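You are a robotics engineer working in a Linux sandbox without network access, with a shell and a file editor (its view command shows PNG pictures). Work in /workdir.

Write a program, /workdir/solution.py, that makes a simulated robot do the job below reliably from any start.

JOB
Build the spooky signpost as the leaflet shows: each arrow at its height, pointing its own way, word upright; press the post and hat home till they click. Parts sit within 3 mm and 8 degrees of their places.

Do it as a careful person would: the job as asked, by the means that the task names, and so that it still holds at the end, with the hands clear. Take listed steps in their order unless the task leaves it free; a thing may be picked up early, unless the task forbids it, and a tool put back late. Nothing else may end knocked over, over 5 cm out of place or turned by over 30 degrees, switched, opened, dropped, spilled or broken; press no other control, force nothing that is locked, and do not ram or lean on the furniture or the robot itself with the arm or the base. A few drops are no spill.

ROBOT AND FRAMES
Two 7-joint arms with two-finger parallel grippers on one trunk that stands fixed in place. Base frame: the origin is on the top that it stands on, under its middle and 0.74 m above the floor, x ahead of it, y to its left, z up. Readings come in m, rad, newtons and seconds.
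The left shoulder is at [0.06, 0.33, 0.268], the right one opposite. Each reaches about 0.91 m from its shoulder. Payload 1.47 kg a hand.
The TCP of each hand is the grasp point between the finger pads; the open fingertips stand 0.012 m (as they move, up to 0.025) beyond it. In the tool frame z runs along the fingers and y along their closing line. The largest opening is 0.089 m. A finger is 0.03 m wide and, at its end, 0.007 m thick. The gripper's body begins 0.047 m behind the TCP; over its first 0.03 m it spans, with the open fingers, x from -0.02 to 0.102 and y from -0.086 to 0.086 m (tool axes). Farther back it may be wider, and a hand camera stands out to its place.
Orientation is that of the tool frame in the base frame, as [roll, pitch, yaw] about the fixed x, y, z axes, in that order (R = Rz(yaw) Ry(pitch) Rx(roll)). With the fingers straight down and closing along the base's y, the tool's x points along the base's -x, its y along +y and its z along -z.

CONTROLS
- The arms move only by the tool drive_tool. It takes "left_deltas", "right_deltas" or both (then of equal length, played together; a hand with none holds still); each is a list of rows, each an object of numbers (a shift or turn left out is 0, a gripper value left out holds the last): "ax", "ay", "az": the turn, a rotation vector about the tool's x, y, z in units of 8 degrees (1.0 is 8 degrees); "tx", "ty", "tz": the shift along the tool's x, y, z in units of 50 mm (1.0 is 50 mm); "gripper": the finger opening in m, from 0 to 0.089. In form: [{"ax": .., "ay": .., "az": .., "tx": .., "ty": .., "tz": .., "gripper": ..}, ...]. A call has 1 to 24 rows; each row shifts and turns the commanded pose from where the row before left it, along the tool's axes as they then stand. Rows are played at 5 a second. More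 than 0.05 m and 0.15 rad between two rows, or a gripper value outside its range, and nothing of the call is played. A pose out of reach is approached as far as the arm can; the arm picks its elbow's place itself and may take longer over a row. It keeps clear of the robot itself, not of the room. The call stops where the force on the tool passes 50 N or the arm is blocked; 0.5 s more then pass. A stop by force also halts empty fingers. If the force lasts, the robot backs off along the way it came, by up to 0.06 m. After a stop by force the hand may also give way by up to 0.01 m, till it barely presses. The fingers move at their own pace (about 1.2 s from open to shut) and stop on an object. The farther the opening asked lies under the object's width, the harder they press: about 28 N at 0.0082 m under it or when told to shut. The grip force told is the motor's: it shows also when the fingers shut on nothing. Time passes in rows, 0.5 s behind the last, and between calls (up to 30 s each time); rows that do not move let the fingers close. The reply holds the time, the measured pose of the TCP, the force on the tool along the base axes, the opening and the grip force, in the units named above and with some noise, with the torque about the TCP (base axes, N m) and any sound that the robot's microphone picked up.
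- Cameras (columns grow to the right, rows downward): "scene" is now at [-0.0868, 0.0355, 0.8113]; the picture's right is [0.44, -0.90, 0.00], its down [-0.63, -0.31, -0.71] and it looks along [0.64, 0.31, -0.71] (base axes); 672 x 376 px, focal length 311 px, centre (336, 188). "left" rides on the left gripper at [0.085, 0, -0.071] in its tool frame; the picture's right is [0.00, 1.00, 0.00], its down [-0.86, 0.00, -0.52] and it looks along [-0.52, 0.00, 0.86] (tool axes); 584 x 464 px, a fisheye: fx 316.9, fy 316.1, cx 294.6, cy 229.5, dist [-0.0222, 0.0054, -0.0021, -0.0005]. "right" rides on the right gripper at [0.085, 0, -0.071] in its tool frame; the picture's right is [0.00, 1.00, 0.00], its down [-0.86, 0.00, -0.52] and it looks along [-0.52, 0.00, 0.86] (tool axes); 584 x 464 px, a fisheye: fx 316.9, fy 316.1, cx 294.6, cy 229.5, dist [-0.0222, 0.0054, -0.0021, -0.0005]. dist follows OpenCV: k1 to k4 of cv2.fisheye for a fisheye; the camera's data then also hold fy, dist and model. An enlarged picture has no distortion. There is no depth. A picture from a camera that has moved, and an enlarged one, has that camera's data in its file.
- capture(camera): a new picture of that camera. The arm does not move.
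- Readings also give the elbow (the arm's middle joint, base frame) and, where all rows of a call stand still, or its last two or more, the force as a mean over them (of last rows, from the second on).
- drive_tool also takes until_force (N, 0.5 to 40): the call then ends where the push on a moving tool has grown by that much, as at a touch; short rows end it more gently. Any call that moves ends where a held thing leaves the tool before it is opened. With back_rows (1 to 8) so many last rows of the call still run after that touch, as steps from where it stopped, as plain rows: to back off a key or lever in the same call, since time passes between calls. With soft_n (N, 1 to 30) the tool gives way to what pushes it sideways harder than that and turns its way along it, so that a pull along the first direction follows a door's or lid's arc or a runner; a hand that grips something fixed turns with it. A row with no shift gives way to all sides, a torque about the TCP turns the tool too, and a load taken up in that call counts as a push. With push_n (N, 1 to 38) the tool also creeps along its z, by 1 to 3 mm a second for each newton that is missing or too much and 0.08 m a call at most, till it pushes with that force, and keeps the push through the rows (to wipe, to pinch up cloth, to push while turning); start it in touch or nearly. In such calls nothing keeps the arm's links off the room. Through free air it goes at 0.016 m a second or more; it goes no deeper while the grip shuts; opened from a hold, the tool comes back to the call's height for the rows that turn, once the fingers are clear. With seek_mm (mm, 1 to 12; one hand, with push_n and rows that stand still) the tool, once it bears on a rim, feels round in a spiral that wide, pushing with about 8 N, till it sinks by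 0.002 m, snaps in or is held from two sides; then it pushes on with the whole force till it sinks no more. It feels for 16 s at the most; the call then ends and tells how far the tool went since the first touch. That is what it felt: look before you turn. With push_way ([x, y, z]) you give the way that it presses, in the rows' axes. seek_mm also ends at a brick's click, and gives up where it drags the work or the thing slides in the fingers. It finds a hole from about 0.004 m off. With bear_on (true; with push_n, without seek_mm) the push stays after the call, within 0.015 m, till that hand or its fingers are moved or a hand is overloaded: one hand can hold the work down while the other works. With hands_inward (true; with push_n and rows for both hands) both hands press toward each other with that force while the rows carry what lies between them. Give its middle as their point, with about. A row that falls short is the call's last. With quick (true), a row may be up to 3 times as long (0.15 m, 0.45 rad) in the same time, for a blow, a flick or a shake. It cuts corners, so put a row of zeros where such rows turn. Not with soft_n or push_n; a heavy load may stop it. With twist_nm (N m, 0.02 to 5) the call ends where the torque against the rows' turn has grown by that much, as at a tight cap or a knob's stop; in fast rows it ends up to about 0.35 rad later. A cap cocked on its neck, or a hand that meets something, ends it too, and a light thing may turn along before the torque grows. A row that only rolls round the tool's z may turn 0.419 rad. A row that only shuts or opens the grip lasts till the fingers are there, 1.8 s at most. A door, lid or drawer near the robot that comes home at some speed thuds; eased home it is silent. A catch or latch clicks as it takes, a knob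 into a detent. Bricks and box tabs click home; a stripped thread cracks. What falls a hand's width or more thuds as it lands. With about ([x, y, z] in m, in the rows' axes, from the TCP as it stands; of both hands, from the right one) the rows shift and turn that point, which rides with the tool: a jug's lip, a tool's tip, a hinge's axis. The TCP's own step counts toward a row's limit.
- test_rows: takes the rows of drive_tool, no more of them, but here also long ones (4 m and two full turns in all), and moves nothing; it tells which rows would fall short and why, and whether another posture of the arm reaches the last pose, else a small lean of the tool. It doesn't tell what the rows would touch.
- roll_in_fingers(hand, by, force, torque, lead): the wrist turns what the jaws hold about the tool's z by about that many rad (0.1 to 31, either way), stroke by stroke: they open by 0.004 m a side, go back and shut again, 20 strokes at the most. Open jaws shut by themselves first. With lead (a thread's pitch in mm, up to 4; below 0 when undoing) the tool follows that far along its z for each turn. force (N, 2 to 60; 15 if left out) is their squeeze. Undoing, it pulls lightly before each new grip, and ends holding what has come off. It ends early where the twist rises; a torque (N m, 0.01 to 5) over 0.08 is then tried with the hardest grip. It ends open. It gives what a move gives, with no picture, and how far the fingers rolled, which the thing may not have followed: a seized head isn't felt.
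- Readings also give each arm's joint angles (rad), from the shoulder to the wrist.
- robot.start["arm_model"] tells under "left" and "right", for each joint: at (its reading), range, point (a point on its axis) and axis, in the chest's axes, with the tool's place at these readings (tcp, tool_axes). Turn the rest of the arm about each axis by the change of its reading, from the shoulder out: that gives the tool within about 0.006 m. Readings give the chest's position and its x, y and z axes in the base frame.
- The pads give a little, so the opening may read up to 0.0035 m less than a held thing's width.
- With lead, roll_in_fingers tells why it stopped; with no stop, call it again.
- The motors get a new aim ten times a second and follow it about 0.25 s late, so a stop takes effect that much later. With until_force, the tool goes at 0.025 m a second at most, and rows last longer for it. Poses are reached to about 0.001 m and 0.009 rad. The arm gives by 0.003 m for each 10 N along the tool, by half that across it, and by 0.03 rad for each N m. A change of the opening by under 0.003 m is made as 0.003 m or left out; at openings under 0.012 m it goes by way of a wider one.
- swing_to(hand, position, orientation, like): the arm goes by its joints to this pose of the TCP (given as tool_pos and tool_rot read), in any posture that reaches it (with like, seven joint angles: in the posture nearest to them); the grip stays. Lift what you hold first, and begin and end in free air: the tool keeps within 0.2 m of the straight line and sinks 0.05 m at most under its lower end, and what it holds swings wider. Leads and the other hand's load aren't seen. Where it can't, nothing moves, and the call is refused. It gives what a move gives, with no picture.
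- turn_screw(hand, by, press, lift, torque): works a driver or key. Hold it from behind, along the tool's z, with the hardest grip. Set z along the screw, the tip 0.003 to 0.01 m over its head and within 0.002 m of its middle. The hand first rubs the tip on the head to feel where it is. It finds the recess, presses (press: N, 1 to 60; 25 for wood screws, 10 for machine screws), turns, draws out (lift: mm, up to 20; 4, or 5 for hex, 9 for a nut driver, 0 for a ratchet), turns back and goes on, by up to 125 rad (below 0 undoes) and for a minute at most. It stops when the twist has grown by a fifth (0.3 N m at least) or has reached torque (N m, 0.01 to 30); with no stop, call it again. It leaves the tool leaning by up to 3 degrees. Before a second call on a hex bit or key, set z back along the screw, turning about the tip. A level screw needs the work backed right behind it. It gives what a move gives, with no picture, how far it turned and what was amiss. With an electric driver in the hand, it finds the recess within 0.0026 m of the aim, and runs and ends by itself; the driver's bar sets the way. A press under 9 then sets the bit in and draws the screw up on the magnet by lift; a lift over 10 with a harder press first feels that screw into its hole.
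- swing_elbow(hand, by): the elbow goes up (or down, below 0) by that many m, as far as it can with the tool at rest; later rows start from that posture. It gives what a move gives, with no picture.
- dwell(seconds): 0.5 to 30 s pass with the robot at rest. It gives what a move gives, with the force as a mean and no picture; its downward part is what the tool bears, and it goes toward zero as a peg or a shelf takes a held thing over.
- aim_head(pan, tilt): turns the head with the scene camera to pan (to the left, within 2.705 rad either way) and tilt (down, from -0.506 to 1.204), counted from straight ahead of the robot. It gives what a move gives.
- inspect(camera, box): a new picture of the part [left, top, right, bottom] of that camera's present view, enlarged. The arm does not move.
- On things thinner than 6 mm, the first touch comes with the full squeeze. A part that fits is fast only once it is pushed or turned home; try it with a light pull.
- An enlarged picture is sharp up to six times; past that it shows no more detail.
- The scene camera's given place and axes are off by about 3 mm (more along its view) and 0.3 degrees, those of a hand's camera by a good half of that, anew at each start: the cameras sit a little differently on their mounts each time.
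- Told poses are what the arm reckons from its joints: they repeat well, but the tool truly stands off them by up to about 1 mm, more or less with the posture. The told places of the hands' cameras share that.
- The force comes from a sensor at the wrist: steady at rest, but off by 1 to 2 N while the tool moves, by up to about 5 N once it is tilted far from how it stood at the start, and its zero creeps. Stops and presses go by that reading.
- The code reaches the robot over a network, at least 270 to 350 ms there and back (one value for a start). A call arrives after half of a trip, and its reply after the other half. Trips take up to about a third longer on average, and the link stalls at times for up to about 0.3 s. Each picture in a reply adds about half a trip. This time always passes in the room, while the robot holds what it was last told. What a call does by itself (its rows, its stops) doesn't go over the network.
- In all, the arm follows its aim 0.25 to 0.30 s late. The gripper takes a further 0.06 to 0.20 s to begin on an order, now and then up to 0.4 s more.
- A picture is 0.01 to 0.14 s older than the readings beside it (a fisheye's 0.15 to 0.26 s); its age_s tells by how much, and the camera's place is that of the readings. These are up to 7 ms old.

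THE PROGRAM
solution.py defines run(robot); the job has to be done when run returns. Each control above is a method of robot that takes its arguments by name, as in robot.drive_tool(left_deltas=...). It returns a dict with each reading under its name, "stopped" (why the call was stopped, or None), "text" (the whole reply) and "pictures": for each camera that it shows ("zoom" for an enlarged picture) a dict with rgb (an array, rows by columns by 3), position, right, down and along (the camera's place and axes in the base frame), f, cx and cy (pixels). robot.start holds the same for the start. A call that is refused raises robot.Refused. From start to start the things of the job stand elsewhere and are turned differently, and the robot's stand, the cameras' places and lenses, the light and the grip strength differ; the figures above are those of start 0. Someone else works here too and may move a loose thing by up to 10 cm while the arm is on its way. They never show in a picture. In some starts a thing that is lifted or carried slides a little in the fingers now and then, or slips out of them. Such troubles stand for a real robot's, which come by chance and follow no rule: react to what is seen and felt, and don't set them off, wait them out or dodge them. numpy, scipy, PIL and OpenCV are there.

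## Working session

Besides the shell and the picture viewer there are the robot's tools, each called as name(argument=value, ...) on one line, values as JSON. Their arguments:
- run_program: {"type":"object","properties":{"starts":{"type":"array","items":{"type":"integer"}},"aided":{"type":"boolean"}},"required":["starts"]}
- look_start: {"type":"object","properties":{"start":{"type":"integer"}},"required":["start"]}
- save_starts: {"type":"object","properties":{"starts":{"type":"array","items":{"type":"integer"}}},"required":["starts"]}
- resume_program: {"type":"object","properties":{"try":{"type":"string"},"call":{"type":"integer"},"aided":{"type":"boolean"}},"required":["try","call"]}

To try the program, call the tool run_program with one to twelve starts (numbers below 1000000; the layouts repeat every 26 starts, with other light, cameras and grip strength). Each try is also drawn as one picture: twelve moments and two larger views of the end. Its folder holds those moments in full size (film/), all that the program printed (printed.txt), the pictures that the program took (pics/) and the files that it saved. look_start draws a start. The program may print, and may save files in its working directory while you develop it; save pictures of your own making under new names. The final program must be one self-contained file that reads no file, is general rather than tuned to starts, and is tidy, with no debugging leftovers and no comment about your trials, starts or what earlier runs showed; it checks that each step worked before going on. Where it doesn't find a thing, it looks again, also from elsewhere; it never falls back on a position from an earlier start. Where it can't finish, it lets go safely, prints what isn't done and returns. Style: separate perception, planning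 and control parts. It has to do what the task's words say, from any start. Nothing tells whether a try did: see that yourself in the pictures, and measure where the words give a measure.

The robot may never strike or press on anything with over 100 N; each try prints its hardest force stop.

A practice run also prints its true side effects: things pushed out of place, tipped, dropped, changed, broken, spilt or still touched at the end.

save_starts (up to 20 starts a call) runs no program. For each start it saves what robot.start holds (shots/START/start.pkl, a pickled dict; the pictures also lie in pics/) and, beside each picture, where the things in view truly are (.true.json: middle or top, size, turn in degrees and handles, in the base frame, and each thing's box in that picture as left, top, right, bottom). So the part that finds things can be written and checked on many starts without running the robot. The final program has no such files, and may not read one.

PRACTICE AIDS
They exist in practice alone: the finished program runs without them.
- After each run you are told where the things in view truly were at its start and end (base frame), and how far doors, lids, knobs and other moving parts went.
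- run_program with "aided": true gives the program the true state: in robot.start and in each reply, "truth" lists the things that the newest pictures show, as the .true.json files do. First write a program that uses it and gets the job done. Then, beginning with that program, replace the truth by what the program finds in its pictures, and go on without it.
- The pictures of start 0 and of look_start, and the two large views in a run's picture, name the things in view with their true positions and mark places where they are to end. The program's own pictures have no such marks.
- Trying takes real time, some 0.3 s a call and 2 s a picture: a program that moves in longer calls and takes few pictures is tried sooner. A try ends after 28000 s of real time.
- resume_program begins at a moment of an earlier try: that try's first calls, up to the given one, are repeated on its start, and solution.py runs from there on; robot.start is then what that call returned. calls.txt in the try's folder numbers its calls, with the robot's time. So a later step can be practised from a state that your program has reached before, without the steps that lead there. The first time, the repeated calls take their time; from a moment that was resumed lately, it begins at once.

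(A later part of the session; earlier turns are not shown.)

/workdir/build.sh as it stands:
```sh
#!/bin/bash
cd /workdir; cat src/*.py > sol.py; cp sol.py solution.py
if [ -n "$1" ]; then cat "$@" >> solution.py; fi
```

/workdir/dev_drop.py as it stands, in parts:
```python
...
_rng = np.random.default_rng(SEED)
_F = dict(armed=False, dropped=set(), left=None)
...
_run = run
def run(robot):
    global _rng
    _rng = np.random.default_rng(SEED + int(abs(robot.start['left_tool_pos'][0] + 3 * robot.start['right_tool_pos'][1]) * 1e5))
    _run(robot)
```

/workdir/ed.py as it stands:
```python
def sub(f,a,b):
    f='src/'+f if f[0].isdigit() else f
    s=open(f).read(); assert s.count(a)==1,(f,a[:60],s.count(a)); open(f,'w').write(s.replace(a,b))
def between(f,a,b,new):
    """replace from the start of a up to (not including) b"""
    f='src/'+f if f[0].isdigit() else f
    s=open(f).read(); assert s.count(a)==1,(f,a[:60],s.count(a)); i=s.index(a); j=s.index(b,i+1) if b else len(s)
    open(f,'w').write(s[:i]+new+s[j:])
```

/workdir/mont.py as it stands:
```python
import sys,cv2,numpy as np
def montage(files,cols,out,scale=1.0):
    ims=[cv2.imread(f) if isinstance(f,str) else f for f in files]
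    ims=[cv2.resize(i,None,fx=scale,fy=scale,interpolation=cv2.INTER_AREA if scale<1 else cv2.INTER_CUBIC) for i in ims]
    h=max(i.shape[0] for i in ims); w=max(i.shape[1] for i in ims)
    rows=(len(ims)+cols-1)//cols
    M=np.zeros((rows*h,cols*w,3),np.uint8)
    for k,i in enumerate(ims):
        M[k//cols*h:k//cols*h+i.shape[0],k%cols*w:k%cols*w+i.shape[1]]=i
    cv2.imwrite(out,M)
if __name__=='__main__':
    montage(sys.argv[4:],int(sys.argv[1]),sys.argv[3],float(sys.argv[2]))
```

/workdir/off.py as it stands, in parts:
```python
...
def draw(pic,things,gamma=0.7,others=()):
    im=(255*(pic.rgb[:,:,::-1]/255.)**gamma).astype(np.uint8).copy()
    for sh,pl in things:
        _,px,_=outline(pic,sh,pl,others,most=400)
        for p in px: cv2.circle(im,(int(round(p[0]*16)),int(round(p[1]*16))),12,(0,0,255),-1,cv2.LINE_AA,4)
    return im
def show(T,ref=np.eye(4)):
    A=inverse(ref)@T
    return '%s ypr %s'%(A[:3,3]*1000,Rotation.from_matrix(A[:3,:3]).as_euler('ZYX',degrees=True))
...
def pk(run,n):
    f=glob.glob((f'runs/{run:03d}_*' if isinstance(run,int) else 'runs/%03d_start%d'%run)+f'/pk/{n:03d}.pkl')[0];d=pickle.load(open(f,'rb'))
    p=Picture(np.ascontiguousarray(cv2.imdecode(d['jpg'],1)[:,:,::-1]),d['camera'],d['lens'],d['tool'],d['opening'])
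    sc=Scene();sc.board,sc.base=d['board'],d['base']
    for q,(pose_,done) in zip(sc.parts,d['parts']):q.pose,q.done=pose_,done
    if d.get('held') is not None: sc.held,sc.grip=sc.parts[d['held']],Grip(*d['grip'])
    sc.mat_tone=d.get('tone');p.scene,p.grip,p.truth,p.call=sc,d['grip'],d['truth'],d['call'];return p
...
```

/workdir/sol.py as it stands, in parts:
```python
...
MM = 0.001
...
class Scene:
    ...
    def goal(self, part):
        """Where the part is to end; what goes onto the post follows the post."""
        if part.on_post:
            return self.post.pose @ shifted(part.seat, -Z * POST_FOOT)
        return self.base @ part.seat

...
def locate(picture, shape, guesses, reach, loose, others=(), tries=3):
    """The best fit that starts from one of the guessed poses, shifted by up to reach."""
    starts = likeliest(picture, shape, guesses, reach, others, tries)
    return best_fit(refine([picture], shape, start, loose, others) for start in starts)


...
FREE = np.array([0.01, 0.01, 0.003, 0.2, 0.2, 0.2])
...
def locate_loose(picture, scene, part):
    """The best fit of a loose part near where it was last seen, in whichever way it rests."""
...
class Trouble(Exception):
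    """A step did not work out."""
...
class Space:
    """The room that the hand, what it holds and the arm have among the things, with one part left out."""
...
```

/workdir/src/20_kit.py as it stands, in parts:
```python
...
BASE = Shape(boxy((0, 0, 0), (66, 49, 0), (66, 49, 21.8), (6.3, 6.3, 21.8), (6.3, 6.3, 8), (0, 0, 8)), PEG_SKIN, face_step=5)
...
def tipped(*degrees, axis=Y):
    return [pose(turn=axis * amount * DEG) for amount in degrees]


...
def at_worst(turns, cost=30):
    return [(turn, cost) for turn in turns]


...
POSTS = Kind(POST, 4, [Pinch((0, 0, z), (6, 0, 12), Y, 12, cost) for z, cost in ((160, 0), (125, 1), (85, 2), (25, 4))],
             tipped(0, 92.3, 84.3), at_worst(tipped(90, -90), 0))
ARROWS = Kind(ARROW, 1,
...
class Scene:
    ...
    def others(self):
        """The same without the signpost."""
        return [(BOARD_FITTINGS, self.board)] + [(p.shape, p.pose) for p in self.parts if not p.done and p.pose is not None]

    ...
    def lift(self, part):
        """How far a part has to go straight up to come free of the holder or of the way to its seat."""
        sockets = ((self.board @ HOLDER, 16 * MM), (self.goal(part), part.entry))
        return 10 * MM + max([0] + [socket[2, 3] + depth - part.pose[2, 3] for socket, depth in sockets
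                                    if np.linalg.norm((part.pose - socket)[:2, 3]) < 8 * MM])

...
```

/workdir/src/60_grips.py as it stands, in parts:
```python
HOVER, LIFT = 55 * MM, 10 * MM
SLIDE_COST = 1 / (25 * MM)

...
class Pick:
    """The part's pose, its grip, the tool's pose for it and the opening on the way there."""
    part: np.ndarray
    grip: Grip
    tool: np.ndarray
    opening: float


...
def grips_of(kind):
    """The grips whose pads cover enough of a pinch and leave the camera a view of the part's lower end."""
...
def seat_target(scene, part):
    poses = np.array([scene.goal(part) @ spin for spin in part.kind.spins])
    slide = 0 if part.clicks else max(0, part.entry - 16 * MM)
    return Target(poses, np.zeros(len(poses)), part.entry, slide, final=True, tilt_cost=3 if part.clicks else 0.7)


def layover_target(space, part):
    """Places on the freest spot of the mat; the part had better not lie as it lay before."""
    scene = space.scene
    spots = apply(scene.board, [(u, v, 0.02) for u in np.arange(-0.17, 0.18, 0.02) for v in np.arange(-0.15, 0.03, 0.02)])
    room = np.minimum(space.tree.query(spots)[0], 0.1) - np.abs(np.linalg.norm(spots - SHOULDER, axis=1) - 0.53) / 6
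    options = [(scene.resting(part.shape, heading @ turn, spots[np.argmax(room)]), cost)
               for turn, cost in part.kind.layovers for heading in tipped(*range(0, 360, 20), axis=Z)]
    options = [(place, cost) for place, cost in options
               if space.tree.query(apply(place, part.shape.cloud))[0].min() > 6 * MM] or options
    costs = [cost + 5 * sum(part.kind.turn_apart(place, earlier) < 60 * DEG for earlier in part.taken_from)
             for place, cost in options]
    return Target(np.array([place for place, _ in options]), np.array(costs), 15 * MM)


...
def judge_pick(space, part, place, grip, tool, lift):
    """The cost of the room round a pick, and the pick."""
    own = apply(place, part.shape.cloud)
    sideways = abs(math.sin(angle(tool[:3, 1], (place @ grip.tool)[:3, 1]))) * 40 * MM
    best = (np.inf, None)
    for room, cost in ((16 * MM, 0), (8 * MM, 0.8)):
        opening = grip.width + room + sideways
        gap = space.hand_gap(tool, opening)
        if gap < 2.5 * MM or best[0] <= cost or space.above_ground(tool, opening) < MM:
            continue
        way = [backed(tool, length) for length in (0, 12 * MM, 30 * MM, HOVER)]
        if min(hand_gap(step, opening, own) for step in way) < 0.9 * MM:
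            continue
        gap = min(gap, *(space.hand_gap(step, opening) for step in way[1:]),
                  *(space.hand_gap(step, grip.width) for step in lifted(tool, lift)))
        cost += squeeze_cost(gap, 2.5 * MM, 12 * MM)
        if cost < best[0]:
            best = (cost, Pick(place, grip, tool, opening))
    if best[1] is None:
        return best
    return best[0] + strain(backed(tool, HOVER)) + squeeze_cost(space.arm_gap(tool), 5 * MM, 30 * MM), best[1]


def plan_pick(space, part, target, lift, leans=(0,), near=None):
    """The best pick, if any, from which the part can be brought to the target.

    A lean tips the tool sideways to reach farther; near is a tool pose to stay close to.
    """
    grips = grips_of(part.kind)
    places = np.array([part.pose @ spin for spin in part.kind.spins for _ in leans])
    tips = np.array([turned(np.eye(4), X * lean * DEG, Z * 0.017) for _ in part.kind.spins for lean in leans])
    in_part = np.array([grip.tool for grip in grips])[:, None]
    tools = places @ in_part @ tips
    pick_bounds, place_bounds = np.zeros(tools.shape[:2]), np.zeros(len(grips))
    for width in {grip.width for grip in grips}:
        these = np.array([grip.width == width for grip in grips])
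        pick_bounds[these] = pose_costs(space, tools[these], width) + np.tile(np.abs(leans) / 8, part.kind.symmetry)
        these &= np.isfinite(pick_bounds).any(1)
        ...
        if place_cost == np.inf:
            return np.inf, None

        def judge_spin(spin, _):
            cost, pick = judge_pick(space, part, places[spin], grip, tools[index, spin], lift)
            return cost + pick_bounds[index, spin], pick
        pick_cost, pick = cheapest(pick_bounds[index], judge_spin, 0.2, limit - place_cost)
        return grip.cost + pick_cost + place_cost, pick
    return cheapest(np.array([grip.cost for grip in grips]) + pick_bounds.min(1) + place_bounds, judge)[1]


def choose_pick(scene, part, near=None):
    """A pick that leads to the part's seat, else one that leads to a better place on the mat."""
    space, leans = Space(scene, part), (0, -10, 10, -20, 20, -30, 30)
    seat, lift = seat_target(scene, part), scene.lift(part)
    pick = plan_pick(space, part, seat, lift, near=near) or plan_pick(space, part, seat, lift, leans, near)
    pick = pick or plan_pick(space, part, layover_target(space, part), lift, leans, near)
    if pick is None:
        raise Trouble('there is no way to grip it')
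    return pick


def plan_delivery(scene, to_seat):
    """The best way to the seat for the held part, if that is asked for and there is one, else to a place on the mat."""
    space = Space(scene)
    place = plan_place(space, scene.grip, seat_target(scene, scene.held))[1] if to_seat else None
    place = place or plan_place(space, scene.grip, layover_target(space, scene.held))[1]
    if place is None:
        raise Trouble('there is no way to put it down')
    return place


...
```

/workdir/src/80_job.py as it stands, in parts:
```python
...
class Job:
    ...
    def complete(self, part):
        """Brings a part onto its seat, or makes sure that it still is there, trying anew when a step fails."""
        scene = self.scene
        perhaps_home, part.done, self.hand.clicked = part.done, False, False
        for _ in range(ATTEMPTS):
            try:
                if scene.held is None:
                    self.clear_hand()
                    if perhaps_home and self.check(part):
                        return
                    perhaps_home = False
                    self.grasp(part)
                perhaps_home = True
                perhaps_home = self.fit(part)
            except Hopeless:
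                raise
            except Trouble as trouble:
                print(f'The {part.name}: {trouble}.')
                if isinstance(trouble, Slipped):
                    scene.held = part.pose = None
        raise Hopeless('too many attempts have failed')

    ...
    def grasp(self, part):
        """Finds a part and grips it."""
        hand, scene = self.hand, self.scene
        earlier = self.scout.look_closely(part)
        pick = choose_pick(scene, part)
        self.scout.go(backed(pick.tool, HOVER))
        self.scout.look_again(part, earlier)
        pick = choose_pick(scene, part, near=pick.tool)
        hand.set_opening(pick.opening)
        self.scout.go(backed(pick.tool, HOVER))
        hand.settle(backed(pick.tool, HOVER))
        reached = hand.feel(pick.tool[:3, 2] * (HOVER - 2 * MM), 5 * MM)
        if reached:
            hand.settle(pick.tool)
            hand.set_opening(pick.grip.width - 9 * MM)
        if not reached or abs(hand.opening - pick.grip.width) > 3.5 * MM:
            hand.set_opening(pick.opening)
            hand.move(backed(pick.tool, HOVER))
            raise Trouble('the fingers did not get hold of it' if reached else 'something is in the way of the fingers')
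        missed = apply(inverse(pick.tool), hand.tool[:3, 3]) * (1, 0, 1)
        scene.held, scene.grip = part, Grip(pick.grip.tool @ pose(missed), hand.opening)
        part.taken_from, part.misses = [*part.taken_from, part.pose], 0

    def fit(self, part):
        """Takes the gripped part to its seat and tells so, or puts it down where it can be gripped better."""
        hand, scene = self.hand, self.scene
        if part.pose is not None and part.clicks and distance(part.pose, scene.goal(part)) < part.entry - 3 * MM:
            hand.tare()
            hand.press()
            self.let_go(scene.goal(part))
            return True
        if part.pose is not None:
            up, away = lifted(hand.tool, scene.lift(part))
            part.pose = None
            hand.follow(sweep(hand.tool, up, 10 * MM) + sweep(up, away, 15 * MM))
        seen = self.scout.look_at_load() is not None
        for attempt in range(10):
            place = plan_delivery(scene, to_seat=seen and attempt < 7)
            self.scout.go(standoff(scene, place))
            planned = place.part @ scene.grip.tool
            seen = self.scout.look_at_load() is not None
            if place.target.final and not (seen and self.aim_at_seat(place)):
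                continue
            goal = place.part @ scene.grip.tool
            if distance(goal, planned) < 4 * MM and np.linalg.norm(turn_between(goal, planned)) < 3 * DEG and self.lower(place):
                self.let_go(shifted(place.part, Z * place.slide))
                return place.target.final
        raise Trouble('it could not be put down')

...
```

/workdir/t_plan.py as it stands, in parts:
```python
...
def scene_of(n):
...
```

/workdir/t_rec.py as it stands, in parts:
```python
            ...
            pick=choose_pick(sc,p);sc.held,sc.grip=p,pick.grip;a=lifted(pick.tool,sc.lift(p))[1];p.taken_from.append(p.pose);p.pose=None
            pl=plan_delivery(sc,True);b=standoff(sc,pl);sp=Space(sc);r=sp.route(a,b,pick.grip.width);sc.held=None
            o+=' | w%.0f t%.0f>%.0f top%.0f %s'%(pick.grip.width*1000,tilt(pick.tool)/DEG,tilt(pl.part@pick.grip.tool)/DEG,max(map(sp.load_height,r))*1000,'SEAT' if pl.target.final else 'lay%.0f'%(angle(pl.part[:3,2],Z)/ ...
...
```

```bash
cd /workdir && python - <<'E'
from ed import *
sub('20_kit.py',"at_worst(tipped(90, -90), 0))","at_worst(tipped(90, -90)))")
sub('60_grips.py',"SLIDE_COST = 1 / (25 * MM)","SLIDE_COST, LAYOVER_COST = 1 / (25 * MM), 11")
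sub('60_grips.py','''    """The part's pose, its grip, the tool's pose for it and the opening on the way there."""
    part: np.ndarray
    grip: Grip
    tool: np.ndarray
    opening: float
''','''    """A grip, the tool's pose for it, the opening on the way there and whether it is meant for the part's seat."""
    grip: Grip
    tool: np.ndarray
    opening: float
    final: bool = False
''')
sub('60_grips.py',"Pick(place, grip, tool, opening)","Pick(grip, tool, opening)")
sub('60_grips.py',"costs = [cost + 5 * sum(","costs = [LAYOVER_COST + cost + 5 * sum(")
sub('60_grips.py','''def plan_pick(space, part, target, lift, leans=(0,), near=None):
    """The best pick, if any, from which the part can be brought to the target.
''','''def plan_pick(space, part, target, leans, near, below):
    """The cost and the best pick, if any costs less than below, from which the part can be brought to the target.
''')
sub('60_grips.py',"    grips = grips_of(part.kind)\n","    grips, lift = grips_of(part.kind), space.scene.lift(part)\n")
sub('60_grips.py',"+ pick_bounds.min(1) + place_bounds, judge)[1]","+ pick_bounds.min(1) + place_bounds, judge, below=below)")
between('60_grips.py',"def choose_pick(","def plan_delivery",'''def choose_pick(scene, part, near=None):
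    """A pick that leads to the part's seat or, where that is awkward, to a better place on the mat."""
    space, seat, aslant = Space(scene, part), seat_target(scene, part), (0, -10, 10, -20, 20, -30, 30)
    least, best = np.inf, None
    for final, leans in ((True, (0,)), (True, aslant), (False, aslant)):
        if least > LAYOVER_COST:
            cost, pick = plan_pick(space, part, seat if final else layover_target(space, part), leans, near, least)
            if pick is not None:
                least, best, pick.final = cost, pick, final
    if best is None:
        raise Trouble('there is no way to grip it')
    return best


''')
sub('80_job.py',"""                    self.grasp(part)
                perhaps_home = True
                perhaps_home = self.fit(part)
""","""                    to_seat = self.grasp(part)
                perhaps_home = True
                perhaps_home = self.fit(part, to_seat)
""")
sub('80_job.py',"perhaps_home, part.done, self.hand.clicked = part.done, False, False","perhaps_home, to_seat, part.done, self.hand.clicked = part.done, True, False, False")
sub('80_job.py','''"""Finds a part and grips it."""''','''"""Finds a part and grips it; tells whether the grip is meant for its seat."""''')
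sub('80_job.py',"""[*part.taken_from, part.pose], 0
""","""[*part.taken_from, part.pose], 0
        return pick.final
""")
sub('80_job.py',"def fit(self, part):","def fit(self, part, to_seat):")
sub('80_job.py',"to_seat=seen and attempt < 7","to_seat=to_seat and seen and attempt < 7")
sub('t_rec.py',"plan_delivery(sc,True)","plan_delivery(sc,pick.final)")
E
./build.sh dev_log.py; cat t_plan.py | head -40; cat t_route.py
```

```text
from off import *
import time,sys
def scene_of(n):
    T=C.truth(n);b=[t for t in T if t['name']=='signpost base'][0]
    sc=Scene();sc.board=pose((*b['centre'][:2],0),Z*b['yaw']*DEG);sc.base=shifted(sc.board,Z*.006);sc.post.pose=sc.board@HOLDER
    nm={id(ARROWS):'arrow sign',id(RINGS):'spacer ring',id(HATS):'witch hat',id(PUMPKINS):'ghost pumpkin'}
    for p in sc.parts[1:]:
        c=[t for t in T if t['name']==nm[id(p.kind)]]
        if not c: continue
        t=c[0];T.remove(t)
        p.pose=sc.resting(p.shape,pose(turn=Z*(t['yaw']+180*rng.integers(2))*DEG),np.array(t['centre']))
        if t['tilt']>3:
            L=sc.leanings(p.shape,p.pose)
            p.pose=min(L,key=lambda l:abs(angle(l[:3,2],Z)/DEG-t['tilt'])/3+apply(l,p.shape.middle)[2]*1000)
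    R=[p for p in sc.parts if p.kind is RINGS and p.pose is not None]
    for p,q in zip(R,sorted([p.pose for p in R],key=lambda q:distance(q,sc.base))):p.pose=q
    return sc
def desc(sc,p,pk):
    sp=Space(sc,p);c,pl=plan_place(sp,pk.grip,seat_target(sc,p))
    g=inverse(pk.grip.tool);x=apply(pk.grip.tool,Z*.018)
    lean=angle(pk.tool[:3,1],(pk.part@pk.grip.tool)[:3,1])/DEG
    return '%s[w%.0f x%.0f t%.0f%s g%.1f %s]'%(p.name[:3],pk.grip.width*1000,x[0]*1000,tilt(pk.tool)/DEG*np.sign(pk.tool[2,0]+1e-9),' LEAN%.0f'%lean if lean>1 else '',pk.grip.cost,'s%.0f'%(pl.slide*1000) if pl else 'LAYOVER')
if __name__=='__main__':
  for n in map(int,sys.argv[1:]):
    rng=np.random.default_rng(n);sc=scene_of(n);o=''
    for p in sc.parts:
        if p.pose is not None:
            t=time.time()
            try:o+=' '+desc(sc,p,choose_pick(sc,p))
            except Trouble as e:o+=' %s FAIL'%p.name
            o+='%.0fs'%(time.time()-t)
        p.pose=sc.goal(p);p.done=True
    print(n,o,flush=True)
import t_plan
from t_plan import *
import sol
for n in map(int,sys.argv[1:]):
    t_plan.rng=np.random.default_rng(n);sc=scene_of(n);o=''
    for p in sc.parts:
        if p.pose is not None:
            try:
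                t=time.time();pick=choose_pick(sc,p);o+=' '+desc(sc,p,pick)
                a=lifted(pick.tool,sc.lift(p))[1];sc.held,sc.grip=p,pick.grip;p.pose=None
                pl=plan_delivery(sc,True);b=standoff(sc,pl);t1=time.time();sp=Space(sc);r=sp.route(a,b,pick.grip.width);h=np.array([sp.load_height(x) for x in r])
                o+='n%d hi%d top%.0f gap%.0f %.0f+%.1fs;'%(len(r),(h>.11).sum(),h.max()*1000,min(sp.free_gap(x,pick.grip.width) for x in r)*1000,t1-t,time.time()-t1)
            except Trouble as e:o+=' %s FAIL %s'%(p.name,e)
        sc.held=None;p.pose=sc.goal(p);p.done=True
    print(n,o,flush=True)
```

```bash
cd /workdir && sed -i 's/(pk.part@pk.grip.tool)/(p.pose@pk.grip.tool)/' t_plan.py && cat > t_cost.py <<'E'
import t_plan
from t_plan import *
import sol
_pp=sol.plan_pick;C_=[]
def pp(*a):
    r=_pp(*a);C_.append(r[0]);return r
sol.plan_pick=pp
for n in range(int(sys.argv[1]),26,2):
    t_plan.rng=np.random.default_rng(n);sc=scene_of(n);o='';t=time.time()
    for p in sc.parts:
        if p.pose is not None:
            C_.clear()
            try: pick=choose_pick(sc,p);o+=' %s:%s%s'%(p.name[:3],'/'.join('%.0f'%c for c in C_),'' if pick.final else 'LAY')
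            except Trouble as e:o+=' %s FAIL'%p.name
        p.pose=sc.goal(p);p.done=True
    print(n,o,'%.0fs'%(time.time()-t),flush=True)
E
export OMP_NUM_THREADS=1; (timeout 550 python t_cost.py 0 > /tmp/a 2>&1 & timeout 550 python t_cost.py 1 > /tmp/b 2>&1; wait); cat /tmp/a /tmp/b
```

```text
0  pos:0 pum:1 gre:4 fir:3 pur:2 sec:1 ora:1 thi:1 yel:1 hat:0 24s
2  pos:0 pum:1 gre:4 fir:3 pur:2 sec:3 ora:3 thi:1 yel:0 hat:1 8s
4  pos:0 pum:1 gre:3 fir:4 pur:2 sec:2 ora:1 thi:1 yel:0 hat:0 5s
6  pos:0 pum:1 gre:3 fir:3 pur:1 sec:2 ora:1 thi:1 yel:0 hat:1 3s
8  pos:0 pum:1 gre:3 fir:3 pur:2 sec:1 ora:1 thi:1 yel:0 hat:0 5s
10  pos:0 pum:1 gre:3 fir:3 pur:2 sec:1 ora:1 thi:1 yel:0 hat:0 2s
12  pos:0 pum:1 gre:3 fir:3 pur:1 sec:1 ora:1 thi:1 yel:0 hat:0 2s
14  pos:0 pum:1 gre:4 fir:4 pur:2 sec:1 ora:1 thi:1 yel:0 hat:0 3s
16  pos:0 pum:1 gre:3 fir:3 pur:2 sec:3 ora:1 thi:2 yel:1 hat:0 3s
18  pos:0 pum:1 gre:3 fir:3 pur:1 sec:2 ora:1 thi:1 yel:1 hat:1 3s
20  pos:0 pum:2 gre:3 fir:3 pur:2 sec:2 ora:1 thi:1 yel:2 hat:1 5s
22  pos:0 pum:1 gre:3 fir:4 pur:inf/4 sec:5 ora:1 thi:1 yel:1 hat:2 11s
24  pos:0 pum:1 gre:2 fir:3 pur:2 sec:1 ora:1 thi:1 yel:3 hat:0 4s
1  pos:0 pum:3 gre:3 fir:2 pur:1 sec:2 ora:1 thi:1 yel:1 hat:1 30s
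3  pos:0 pum:1 gre:3 fir:3 pur:2 sec:1 ora:1 thi:1 yel:0 hat:1 2s
5  pos:0 pum:1 gre:3 fir:3 pur:1 sec:2 ora:0 thi:2 yel:2 hat:0 3s
7  pos:0 pum:1 gre:3 fir:3 pur:1 sec:1 ora:1 thi:2 yel:0 hat:0 3s
9  pos:0 pum:1 gre:3 fir:3 pur:2 sec:2 ora:4 thi:1 yel:2 hat:2 10s
11  pos:0 pum:1 gre:3 fir:4 pur:1 sec:1 ora:1 thi:2 yel:2 hat:0 6s
13  pos:0 pum:1 gre:3 fir:3 pur:1 sec:2 ora:1 thi:1 yel:2 hat:0 3s
15  pos:0 pum:1 gre:3 fir:3 pur:1 sec:2 ora:1 thi:1 yel:0 hat:0 3s
17  pos:0 pum:1 gre:3 fir:3 pur:5 sec:2 ora:1 thi:1 yel:1 hat:0 2s
19  pos:0 pum:3 gre:3 fir:3 pur:1 sec:1 ora:1 thi:2 yel:0 hat:0 8s
21  pos:0 pum:1 gre:3 fir:3 pur:2 sec:3 ora:1 thi:1 yel:0 hat:0 6s
23  pos:0 pum:1 gre:3 fir:2 pur:1 sec:2 ora:1 thi:1 yel:0 hat:4 3s
25  pos:0 pum:1 gre:3 fir:3 pur:2 sec:1 ora:1 thi:1 yel:2 hat:1 5s
```

```bash
cd /workdir
python - <<'E'
from ed import *
sub('dev_drop.py',"    _run(robot)","    _F['dropped'] |= {n for n in sorted(DROP) if _rng.random() > CHANCE}\n    _run(robot)")
E
cat > cfg.py <<'E'

SEED = 2; SHARE = (0.1, 1.0); CHANCE = 0.6
DROP = {'post','pumpkin','green arrow','first ring','purple arrow','second ring','orange arrow','third ring','yellow arrow','hat'}
OFF = {}
E
./build.sh dev_log.py cfg.py dev_drop.py
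```

```text
(no output)
```

run_program(starts=[100,104,105,106,107,108], aided=true)

```text
start 100: the program ran to its end; ended at 1715 s after 937 calls; force stops 0; side effects: none; picture: runs/027_start100/film.png
truly, at the start (base frame, m): signpost base middle [0.566, 0.395, 0.021], turned 47.0 degrees; ghost pumpkin middle [0.378, 0.323, 0.019], turned 101.0 degrees; arrow sign middle [0.425, 0.195, 0.016], turned -135.0 degrees; spacer ring middle [0.485, 0.441, 0.011], turned -17.0 degrees; arrow sign middle [0.799, 0.431, 0.016], turned 106.0 degrees; spacer ring middle [0.768, 0.345, 0.011], turned 120.0 degrees; arrow sign middle [0.491, 0.153, 0.017], turned 11.0 degrees; spacer ring middle [0.51, 0.32, 0.011], turned 49.0 degrees; arrow sign middle [0.712, 0.502, 0.016], turned -24.0 degrees; square post middle [0.429, 0.359, 0.095], turned 47.0 degrees; witch hat middle [0.744, 0.283, 0.031], turned -127.0 degrees; spooky signpost leaflet middle [0.407, 0.545, 0.139], turned 47.0 degrees; spooky signpost kit board middle [0.522, 0.436, 0.011], turned 47.0 degrees
truly, at the end (base frame, m): signpost base middle [0.565, 0.395, 0.021], turned 47.0 degrees; ghost pumpkin middle [0.609, 0.407, 0.041], turned -118.0 degrees; arrow sign middle [0.542, 0.37, 0.082], turned -133.0 degrees; spacer ring middle [0.565, 0.395, 0.097], turned 171.0 degrees; arrow sign middle [0.59, 0.372, 0.112], turned -43.0 degrees; spacer ring middle [0.565, 0.395, 0.157], turned 40.0 degrees; arrow sign middle [0.588, 0.42, 0.141], turned 47.0 degrees; spacer ring middle [0.565, 0.396, 0.127], turned -108.0 degrees; arrow sign middle [0.694, 0.474, 0.016], turned -125.0 degrees; square post middle [0.565, 0.395, 0.103], turned 137.0 degrees; witch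 hat middle [0.744, 0.283, 0.031], turned -126.0 degrees; spooky signpost kit board middle [0.522, 0.436, 0.011], turned 47.0 degrees; spooky signpost leaflet middle [0.407, 0.545, 0.139], turned 47.0 degrees; folded orange t-shirt middle [0.832, 0.684, 0.031], turned 46.0 degrees; folded orange t-shirt middle [0.822, 0.688, 0.01], turned 44.0 degrees
The post: it slipped out of the fingers (injected).
The pumpkin: it slipped out of the fingers (injected).
The green arrow: it slipped out of the fingers (injected).
The first ring: it slipped out of the fingers (injected).
The second ring: it slipped out of the fingers (injected).
The orange arrow: it slipped out of the fingers (injected).
The third ring: it slipped out of the fingers (injected).
The third ring: it slipped out of the fingers.
The yellow arrow: it slipped out of the fingers (injected).
The yellow arrow: there is no clear way.
The yellow arrow: there is no clear way.
The yellow arrow: there is no clear way.
The yellow arrow: there is no clear way.
The yellow arrow: there is no clear way.
The yellow arrow: there is no clear way.
The yellow arrow: there is no clear way.
The yellow arrow: there is no clear way.
The yellow arrow: there is no clear way.
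The yellow arrow: there is no clear way.
The yellow arrow: there is no clear way.
Giving up on the yellow arrow: too many attempts have failed.
Not done: yellow arrow, hat.

start 104: the program ran to its end; ended at 991 s after 538 calls; force stops 0; side effects: none; picture: runs/027_start104/film.png
truly, at the start (base frame, m): signpost base middle [0.545, 0.42, 0.021], turned 50.0 degrees; ghost pumpkin middle [0.59, 0.287, 0.019], turned 106.0 degrees; arrow sign middle [0.409, 0.293, 0.016], turned 49.0 degrees; spacer ring middle [0.59, 0.179, 0.011], turned -32.0 degrees; arrow sign middle [0.698, 0.487, 0.016], turned 50.0 degrees; spacer ring middle [0.486, 0.164, 0.009], turned -60.0 degrees; arrow sign middle [0.507, 0.242, 0.016], turned 106.0 degrees; spacer ring middle [0.617, 0.384, 0.011], turned 126.0 degrees; arrow sign middle [0.683, 0.587, 0.016], turned 155.0 degrees; square post middle [0.41, 0.376, 0.095], turned 50.0 degrees; witch hat middle [0.709, 0.321, 0.032], turned -93.0 degrees; spooky signpost leaflet middle [0.377, 0.561, 0.139], turned 50.0 degrees; spooky signpost kit board middle [0.499, 0.459, 0.011], turned 50.0 degrees
truly, at the end (base frame, m): signpost base middle [0.546, 0.421, 0.021], turned 50.0 degrees; ghost pumpkin middle [0.589, 0.435, 0.041], turned -129.0 degrees; arrow sign middle [0.565, 0.324, 0.015], turned -147.0 degrees; spacer ring middle [0.591, 0.179, 0.011], turned -32.0 degrees; arrow sign middle [0.698, 0.487, 0.016], turned 50.0 degrees; spacer ring middle [0.486, 0.164, 0.009], turned -60.0 degrees; arrow sign middle [0.508, 0.242, 0.016], turned 106.0 degrees; spacer ring middle [0.618, 0.385, 0.011], turned 126.0 degrees; arrow sign middle [0.683, 0.587, 0.016], turned 155.0 degrees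; square post middle [0.546, 0.421, 0.103], turned 140.0 degrees; witch hat middle [0.709, 0.321, 0.032], turned -93.0 degrees; spooky signpost kit board middle [0.499, 0.459, 0.011], turned 50.0 degrees; spooky signpost leaflet middle [0.377, 0.561, 0.139], turned 50.0 degrees
The post: it slipped out of the fingers (injected).
The pumpkin: it slipped out of the fingers (injected).
The pumpkin: it slipped out of the fingers.
The green arrow: it slipped out of the fingers (injected).
The green arrow: there is no clear way.
The green arrow: there is no clear way.
The green arrow: there is no clear way.
The green arrow: there is no clear way.
The green arrow: there is no clear way.
The green arrow: there is no clear way.
The green arrow: there is no clear way.
The green arrow: there is no clear way.
The green arrow: there is no clear way.
The green arrow: there is no clear way.
The green arrow: there is no clear way.
Giving up on the green arrow: too many attempts have failed.
Not done: green arrow, first ring, purple arrow, second ring, orange arrow, third ring, yellow arrow, hat.

start 105: the program ran to its end; ended at 1694 s after 781 calls; force stops 0; side effects: none; picture: runs/027_start105/film.png
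truly, at the start (base frame, m): signpost base middle [0.502, 0.346, 0.021], turned 44.0 degrees; ghost pumpkin middle [0.434, 0.412, 0.019], turned 42.0 degrees; arrow sign middle [0.361, 0.248, 0.016], turned -29.0 degrees; spacer ring middle [0.326, 0.19, 0.009], turned 171.0 degrees; arrow sign middle [0.761, 0.361, 0.016], turned -18.0 degrees; spacer ring middle [0.445, 0.044, 0.005], turned -141.0 degrees; arrow sign middle [0.445, 0.18, 0.016], turned 44.0 degrees; spacer ring middle [0.694, 0.251, 0.01], turned 70.0 degrees; arrow sign middle [0.604, 0.473, 0.016], turned -80.0 degrees; square post middle [0.363, 0.317, 0.095], turned 44.0 degrees; witch hat middle [0.481, 0.137, 0.032], turned 110.0 degrees; spooky signpost leaflet middle [0.35, 0.504, 0.139], turned 44.0 degrees; spooky signpost kit board middle [0.46, 0.389, 0.011], turned 44.0 degrees; orange t-shirt middle [0.554, 0.809, 0.028], its own corners (two of the hem, then the upper outer ends) [[0.586, 0.751, 0.002], [0.627, 0.833, 0.002], [0.625, 0.874, 0.001], [0.527, 0.719, 0.001]], the middle of its top edge [0.498, 0.894, 0.002], 20% lying open; folded orange t-shirt middle [0.762, 0.613, 0.031], turned 46.0 degrees
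truly, at the end (base frame, m): signpost base middle [0.502, 0.347, 0.021], turned 44.0 degrees; ghost pumpkin middle [0.546, 0.356, 0.041], turned 89.0 degrees; arrow sign middle [0.478, 0.323, 0.082], turned -136.0 degrees; spacer ring middle [0.502, 0.347, 0.127], turned 57.0 degrees; arrow sign middle [0.526, 0.323, 0.111], turned -46.0 degrees; spacer ring middle [0.48, 0.237, 0.019], turned -139.0 degrees; arrow sign middle [0.527, 0.371, 0.141], turned 44.0 degrees; spacer ring middle [0.502, 0.347, 0.097], turned -24.0 degrees; arrow sign middle [0.605, 0.473, 0.016], turned -80.0 degrees; square post middle [0.502, 0.347, 0.103], turned 44.0 degrees; witch hat middle [0.481, 0.137, 0.032], turned 110.0 degrees; spooky signpost kit board middle [0.46, 0.389, 0.011], turned 44.0 degrees; spooky signpost leaflet middle [0.35, 0.504, 0.139], turned 44.0 degrees
The green arrow: it slipped out of the fingers (injected).
The second ring: it slipped out of the fingers (injected).
The second ring: there is no way to grip it.
The orange arrow: it slipped out of the fingers (injected).
The third ring: it slipped out of the fingers (injected).
The third ring: there is no clear way.
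The third ring: there is no clear way.
The third ring: there is no clear way.
The third ring: there is no clear way.
The third ring: there is no clear way.
The third ring: there is no clear way.
The third ring: there is no clear way.
The third ring: there is no clear way.
The third ring: there is no clear way.
The third ring: there is no clear way.
The third ring: there is no clear way.
Giving up on the third ring: too many attempts have failed.
Not done: third ring, yellow arrow, hat.

start 106: the program ran to its end; ended at 1116 s after 502 calls; force stops 0; side effects: none; picture: runs/027_start106/film.png
truly, at the start (base frame, m): signpost base middle [0.565, 0.41, 0.021], turned 50.0 degrees; ghost pumpkin middle [0.618, 0.56, 0.019], turned -44.0 degrees; arrow sign middle [0.43, 0.212, 0.014], turned -23.0 degrees; spacer ring middle [0.52, 0.166, 0.011], turned 174.0 degrees; arrow sign middle [0.732, 0.426, 0.016], turned 15.0 degrees; spacer ring middle [0.596, 0.513, 0.011], turned -159.0 degrees; arrow sign middle [0.488, 0.295, 0.016], turned 140.0 degrees; spacer ring middle [0.401, 0.336, 0.011], turned -162.0 degrees; arrow sign middle [0.683, 0.546, 0.016], turned 23.0 degrees; square post middle [0.43, 0.367, 0.095], turned 50.0 degrees; witch hat middle [0.795, 0.376, 0.032], turned -30.0 degrees; spooky signpost leaflet middle [0.398, 0.552, 0.139], turned 50.0 degrees; spooky signpost kit board middle [0.519, 0.449, 0.011], turned 50.0 degrees
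truly, at the end (base frame, m): signpost base middle [0.565, 0.411, 0.021], turned 50.0 degrees; ghost pumpkin middle [0.608, 0.424, 0.041], turned -85.0 degrees; arrow sign middle [0.543, 0.385, 0.082], turned -130.0 degrees; spacer ring middle [0.52, 0.166, 0.011], turned 174.0 degrees; arrow sign middle [0.591, 0.389, 0.111], turned -40.0 degrees; spacer ring middle [0.565, 0.41, 0.097], turned -98.0 degrees; arrow sign middle [0.488, 0.295, 0.016], turned 140.0 degrees; spacer ring middle [0.553, 0.389, 0.033], turned 82.0 degrees; arrow sign middle [0.684, 0.546, 0.016], turned 23.0 degrees; square post middle [0.565, 0.411, 0.103], turned 50.0 degrees; witch hat middle [0.795, 0.376, 0.032], turned -30.0 degrees; spooky signpost kit board middle [0.519, 0.449, 0.011], turned 50.0 degrees; spooky signpost leaflet middle [0.398, 0.552, 0.139], turned 50.0 degrees
The green arrow: it slipped out of the fingers (injected).
The first ring: it slipped out of the fingers (injected).
The second ring: it slipped out of the fingers (injected).
The second ring: there is no way to grip it.
The second ring: there is no way to grip it.
The second ring: there is no way to grip it.
The second ring: there is no way to grip it.
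The second ring: there is no way to grip it.
The second ring: there is no way to grip it.
The second ring: there is no way to grip it.
The second ring: there is no way to grip it.
The second ring: there is no way to grip it.
The second ring: there is no way to grip it.
The second ring: there is no way to grip it.
Giving up on the second ring: too many attempts have failed.
Not done: second ring, orange arrow, third ring, yellow arrow, hat.

start 107: the program ran to its end; ended at 246 s after 114 calls; force stops 0; side effects: none; picture: runs/027_start107/film.png
truly, at the start (base frame, m): signpost base middle [0.533, 0.433, 0.021], turned 44.0 degrees; ghost pumpkin middle [0.792, 0.421, 0.019], turned 117.0 degrees; arrow sign middle [0.384, 0.288, 0.016], turned -145.0 degrees; spacer ring middle [0.492, 0.325, 0.011], turned 144.0 degrees; arrow sign middle [0.692, 0.483, 0.016], turned 44.0 degrees; spacer ring middle [0.646, 0.388, 0.011], turned -118.0 degrees; arrow sign middle [0.506, 0.143, 0.017], turned 47.0 degrees; spacer ring middle [0.571, 0.314, 0.011], turned 2.0 degrees; arrow sign middle [0.644, 0.533, 0.016], turned 44.0 degrees; square post middle [0.395, 0.404, 0.095], turned 44.0 degrees; witch hat middle [0.768, 0.48, 0.032], turned 126.0 degrees; spooky signpost leaflet middle [0.381, 0.59, 0.139], turned 44.0 degrees; spooky signpost kit board middle [0.492, 0.476, 0.011], turned 44.0 degrees
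truly, at the end (base frame, m): signpost base middle [0.533, 0.433, 0.021], turned 44.0 degrees; ghost pumpkin middle [0.792, 0.421, 0.019], turned 117.0 degrees; arrow sign middle [0.384, 0.288, 0.016], turned -145.0 degrees; spacer ring middle [0.492, 0.325, 0.011], turned 144.0 degrees; arrow sign middle [0.692, 0.483, 0.016], turned 44.0 degrees; spacer ring middle [0.646, 0.388, 0.011], turned -118.0 degrees; arrow sign middle [0.506, 0.143, 0.017], turned 47.0 degrees; spacer ring middle [0.571, 0.314, 0.011], turned 2.0 degrees; arrow sign middle [0.644, 0.533, 0.016], turned 44.0 degrees; square post middle [0.395, 0.404, 0.095], turned 44.0 degrees; witch hat middle [0.768, 0.48, 0.032], turned 126.0 degrees; spooky signpost leaflet middle [0.381, 0.59, 0.139], turned 44.0 degrees; spooky signpost kit board middle [0.492, 0.476, 0.011], turned 44.0 degrees
Looking for the base: there is no clear way.
Giving up on the kit: the base is not to be seen.
Not done: post, pumpkin, green arrow, first ring, purple arrow, second ring, orange arrow, third ring, yellow arrow, hat.

start 108: the program ran to its end; ended at 1962 s after 1117 calls; force stops 0; side effects: none; picture: runs/027_start108/film.png
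truly, at the start (base frame, m): signpost base middle [0.527, 0.432, 0.021], turned 43.0 degrees; ghost pumpkin middle [0.757, 0.433, 0.019], turned 170.0 degrees; arrow sign middle [0.4, 0.248, 0.018], turned 19.0 degrees; spacer ring middle [0.721, 0.332, 0.009], turned 151.0 degrees; arrow sign middle [0.684, 0.375, 0.016], turned -122.0 degrees; spacer ring middle [0.46, 0.341, 0.011], turned -155.0 degrees; arrow sign middle [0.503, 0.223, 0.016], turned -33.0 degrees; spacer ring middle [0.463, 0.486, 0.011], turned -26.0 degrees; arrow sign middle [0.652, 0.541, 0.016], turned -134.0 degrees; square post middle [0.388, 0.405, 0.095], turned 43.0 degrees; witch hat middle [0.594, 0.309, 0.032], turned 165.0 degrees; spooky signpost leaflet middle [0.378, 0.592, 0.139], turned 43.0 degrees; spooky signpost kit board middle [0.486, 0.476, 0.011], turned 43.0 degrees
truly, at the end (base frame, m): signpost base middle [0.528, 0.431, 0.021], turned 43.0 degrees; ghost pumpkin middle [0.572, 0.439, 0.041], turned -2.0 degrees; arrow sign middle [0.503, 0.408, 0.082], turned -137.0 degrees; spacer ring middle [0.527, 0.431, 0.157], turned 127.0 degrees; arrow sign middle [0.551, 0.406, 0.112], turned -47.0 degrees; spacer ring middle [0.528, 0.431, 0.127], turned -105.0 degrees; arrow sign middle [0.553, 0.454, 0.142], turned 43.0 degrees; spacer ring middle [0.528, 0.431, 0.097], turned 41.0 degrees; arrow sign middle [0.505, 0.456, 0.171], turned 133.0 degrees; square post middle [0.528, 0.431, 0.103], turned 43.0 degrees; witch hat middle [0.528, 0.431, 0.209], turned 105.0 degrees; spooky signpost kit board middle [0.486, 0.476, 0.011], turned 43.0 degrees; spooky signpost leaflet middle [0.378, 0.591, 0.139], turned 43.0 degrees
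The post: it slipped out of the fingers (injected).
The pumpkin: it is no longer where it was.
The pumpkin: it slipped out of the fingers (injected).
The green arrow: it slipped out of the fingers (injected).
The purple arrow: it slipped out of the fingers.
The second ring: it slipped out of the fingers.
The orange arrow: it slipped out of the fingers (injected).
The hat: it slipped out of the fingers (injected).
The signpost is built.
```

```bash
cd /workdir && grep -v "picture #" runs/027_start107/log.txt | cut -c1-170 | head -70
```

```text
   6.8 c2 route n 2 load 0 top 330 rises at 0 from end (0.0s)
   9.8 c4 route n 11 load 0 top 369 rises at -1 from end (0.0s)
  15.7 c8 find_board 0.74 [527.2 426.8  -0. ] ypr[42.4  0.   0. ]  (3.4s)
  15.7 c8 route n 22 load 0 top 368 rises at -1 from end (0.0s)
  26.4 c17 note_board [524.8 433.4   0. ] ypr[43.7  0.   0. ] (0.0s)
  26.4 c17 find moss 0.84[528.5 437.3  15.5] (0.5s)
  26.4 c17   locate in note_loose_parts 0.66 [392.7 407.1   6. ] ypr[44.5  0.4  0.7] ERR[-1.1  2.8 -0. ] tilt 0.8/0.0
  26.4 c17 find white 0.57[782.9 423.1  18.3] (13.7s)
  26.4 c17 find green 0.81[382.1 293.1  16. ] (0.2s)
  26.4 c17 find tan 0.83[565.7 318.4  11. ] 0.83[640.  391.3  11. ] 0.76[489.  329.4  11. ] (0.2s)
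  26.4 c17 find purple 0.71[686.4 485.   16. ] (0.3s)
  26.4 c17 find orange 0.83[503.1 150.7  18.1] (3.3s)
  26.4 c17 find yellow 0.81[638.8 534.3  16. ] (0.3s)
  26.4 c17 find black 0.77[761.8 482.8  27.3] (0.5s)
  26.4 c17 route n 9 load 0 top 316 rises at -1 from end (0.0s)
  52.8 c19 route n 13 load 0 top 151 rises at -1 from end (0.0s)
  58.4 c22 route n 13 load 0 top 149 rises at -1 from end (0.0s)
  63.8 c25 route n 9 load 0 top 124 rises at -1 from end (0.0s)
  67.3 c27 calibrate mount [-0.  -1.  -1.6] ypr[-0.1 -0.1  0. ] base 0.11 ERR[-1.4  2.4 -0.5] tilt 0.0/0.0 (0.6s)
  67.3 c27 route n 27 load 0 top 318 rises at 132 from end (0.0s)
  80.2 c39 note_board [525.7 436.1   0. ] ypr[44.  0.  0.] (0.0s)
  80.2 c39 find moss 0.73[532.1 436.6  17.3] (0.5s)
  80.2 c39   locate in note_loose_parts 0.92 [398.8 408.4   6. ] ypr[42.1 -0.3  0.2] ERR[ 3.6  3.9 -0. ] tilt 0.4/0.0
  80.2 c39 find white 0.73[787.1 422.8  20. ] (0.5s)
  80.2 c39 find green  (2.0s)
  80.2 c39 find tan 0.88[492.8 330.4  11. ] 0.83[570.2 319.5  11. ] 0.80[641.2 390.4   7.1] (0.6s)
  80.2 c39 find purple 0.73[689.9 485.2  16. ] (0.3s)
  80.2 c39 find orange  (0.0s)
  80.2 c39 find yellow 0.88[641.9 534.4  16. ] (0.3s)
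  80.2 c39 find black 0.58[735.9 681.6  31.7] (1.2s)
  80.2 c39 route n 10 load 0 top 299 rises at -1 from end (0.0s)
  93.1 c41 route n 13 load 0 top 151 rises at -1 from end (0.0s)
  98.4 c44 route n 13 load 0 top 149 rises at -1 from end (0.0s)
 103.8 c47 route n 9 load 0 top 124 rises at -1 from end (0.0s)
 107.3 c49 calibrate mount [ 0.9 -1.3 -1.5] ypr[ 0.1 -0.1  0.3] base 0.26 ERR[ 0.1  3.8 -0.5] tilt 0.0/0.0 (0.5s)
 107.3 c49 route n 24 load 0 top 339 rises at 150 from end (0.0s)
 118.2 c60 note_board [528.7 439.9   0. ] ypr[43.9  0.   0. ] (0.0s)
 118.2 c60 find moss 0.73[528.9 434.2  20.3] (0.3s)
 118.2 c60   locate in note_loose_parts 0.74 [391.7 404.7   6. ] ypr[43.6 -0.3  0.7] ERR[-2.9 -0.4 -0. ] tilt 0.8/0.0
 118.2 c60 find white  (13.7s)
 118.2 c60 find green 0.83[380.2 290.   16. ] (0.2s)
 118.2 c60 find tan 0.79[638. 388.  11.] 0.78[487.1 326.6  11. ] 0.72[564.5 315.6  11. ] (0.2s)
 118.2 c60 find purple 0.41[680.9 475.8  21.6] (2.4s)
 118.2 c60 find orange 0.76[501.7 148.5  16. ] (0.3s)
 118.2 c60 find yellow  (2.7s)
 118.2 c60 find black  (1.5s)
 118.2 c60 route n 10 load 0 top 317 rises at -1 from end (0.0s)
 149.2 c64 route n 13 load 0 top 151 rises at -1 from end (0.0s)
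 154.5 c67 route n 13 load 0 top 150 rises at -1 from end (0.0s)
 161.5 c71 route n 9 load 0 top 124 rises at -1 from end (0.0s)
 165.0 c73 calibrate mount [ 0.7 -1.5 -2.5] ypr[ 0.1 -0.1  0.2] base 0.23 ERR[-0.6  2.9 -0.5] tilt 0.1/0.0 (0.6s)
 165.0 c73 route n 24 load 0 top 339 rises at 120 from end (0.0s)
 173.3 c82 note_board [531.1 440.5   0. ] ypr[43.9  0.   0. ] (0.0s)
 173.3 c82 find moss 0.60[530.  434.6  20.4] (0.3s)
 173.3 c82   locate in note_loose_parts 0.00 [392.6 411.3   6. ] ypr[43.9  0.   0. ] ERR[-2.4  7.3 -0. ] tilt 0.0/0.0
 173.3 c82 find brown 0.59[809.1 321.6  23.7] (1.2s)
 173.3 c82 find white 0.63[783.6 421.   17.9] (2.1s)
 173.3 c82 find green 0.84[382.8 291.3  16. ] (0.2s)
 173.3 c82 find tan 0.82[489.3 327.9  11. ] 0.77[567.  316.7  11. ] 0.75[640.5 389.1  11. ] (0.2s)
 173.3 c82 find purple 0.82[687.2 482.6  16. ] (0.3s)
 173.3 c82 find orange 0.72[502.5 149.1  16.9] (0.8s)
 173.3 c82 find yellow 0.81[639.  532.1  16. ] (0.3s)
 173.3 c82 find black 0.70[760.8 479.1  32. ] (0.1s)
 173.3 c82 route n 9 load 0 top 315 rises at -1 from end (0.0s)
 185.8 c84 route n 13 load 0 top 151 rises at -1 from end (0.0s)
 191.2 c87 route n 13 load 0 top 149 rises at -1 from end (0.0s)
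 196.5 c90 route n 9 load 0 top 124 rises at -1 from end (0.0s)
 200.0 c92 calibrate mount [-0.2 -2.7 -4.6] ypr[0.  0.  0.2] base 0.25 ERR[-0.1  1.  -0.7] tilt 0.1/0.0 (0.6s)
 200.0 c92 route raised Trouble('there is no clear way')
 200.0 c92 route n 24 load 0 top 339 rises at 86 from end (0.0s)
```

```bash
cd /workdir && cat t_cal.py; grep "picture #" runs/027_start107/log.txt | sed -n 9,12p; python -c "
from off import *
ps=[pk((27,107),n) for n in range(9,13)];sc=ps[0].scene;ims=[]
for p in ps:
    f=locate(p,BASE,[sc.base],15*MM,FREE,sc.others());print(f.score,show(f.pose));ims.append(draw(p,[(BASE,f.pose)]))
montage(ims,4,'v/b.png',0.65)
print([t for t in ps[0].truth if 'base' in t['name']])
"
```

```text
from off import *
import re,sys
for d in sorted(glob.glob('runs/02[01]_start*')):
    r,s=int(d[5:8]),int(d.split('start')[1]);L=open(d+'/log.txt').read().split('\n')
    i=[k for k,l in enumerate(L) if ' calibrate ' in l][0]
    ns=[int(re.search(r'#(\d+)',l).group(1)) for l in L[:i] if 'picture #' in l][-4:]
    P=[pk((r,s),n) for n in ns];sc=P[0].scene
    e,f=calibrate(P,sc.base,sc.others());t=[t for t in P[0].truth if t['name']=='signpost base'][0]
    print(r,s,show(e),'%.2f'%f.score,(apply(f.pose,BASE.middle)-t['centre'])*1000,'board off',show(sc.board,level(f.pose,0))[:22],'| was',L[i][L[i].index('mount')+6:][:70])
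  52.8 c19 picture #9 (0.0s)
  58.4 c22 picture #10 (0.0s)
  63.8 c25 picture #11 (0.0s)
  67.3 c27 picture #12 (0.0s)
0.4203632316189449 [529.9  435.38   6.31] ypr [43.9   1.93 -0.13]
0.547753894534634 [526.62 434.6    2.86] ypr [43.07 -1.42  1.5 ]
0.5020138664571687 [531.66 433.9    5.3 ] ypr [44.07 -0.07 -0.15]
0.518055216129124 [537.29 432.3    7.12] ypr [44.16 -0.9  -0.58]
[{'name': 'signpost base', 'centre': [0.533, 0.433, 0.021], 'size': [0.132, 0.098, 0.029], 'yaw': 44.0, 'tilt': 0, 'foot_top_z': [0.006, 0.035]}]
```

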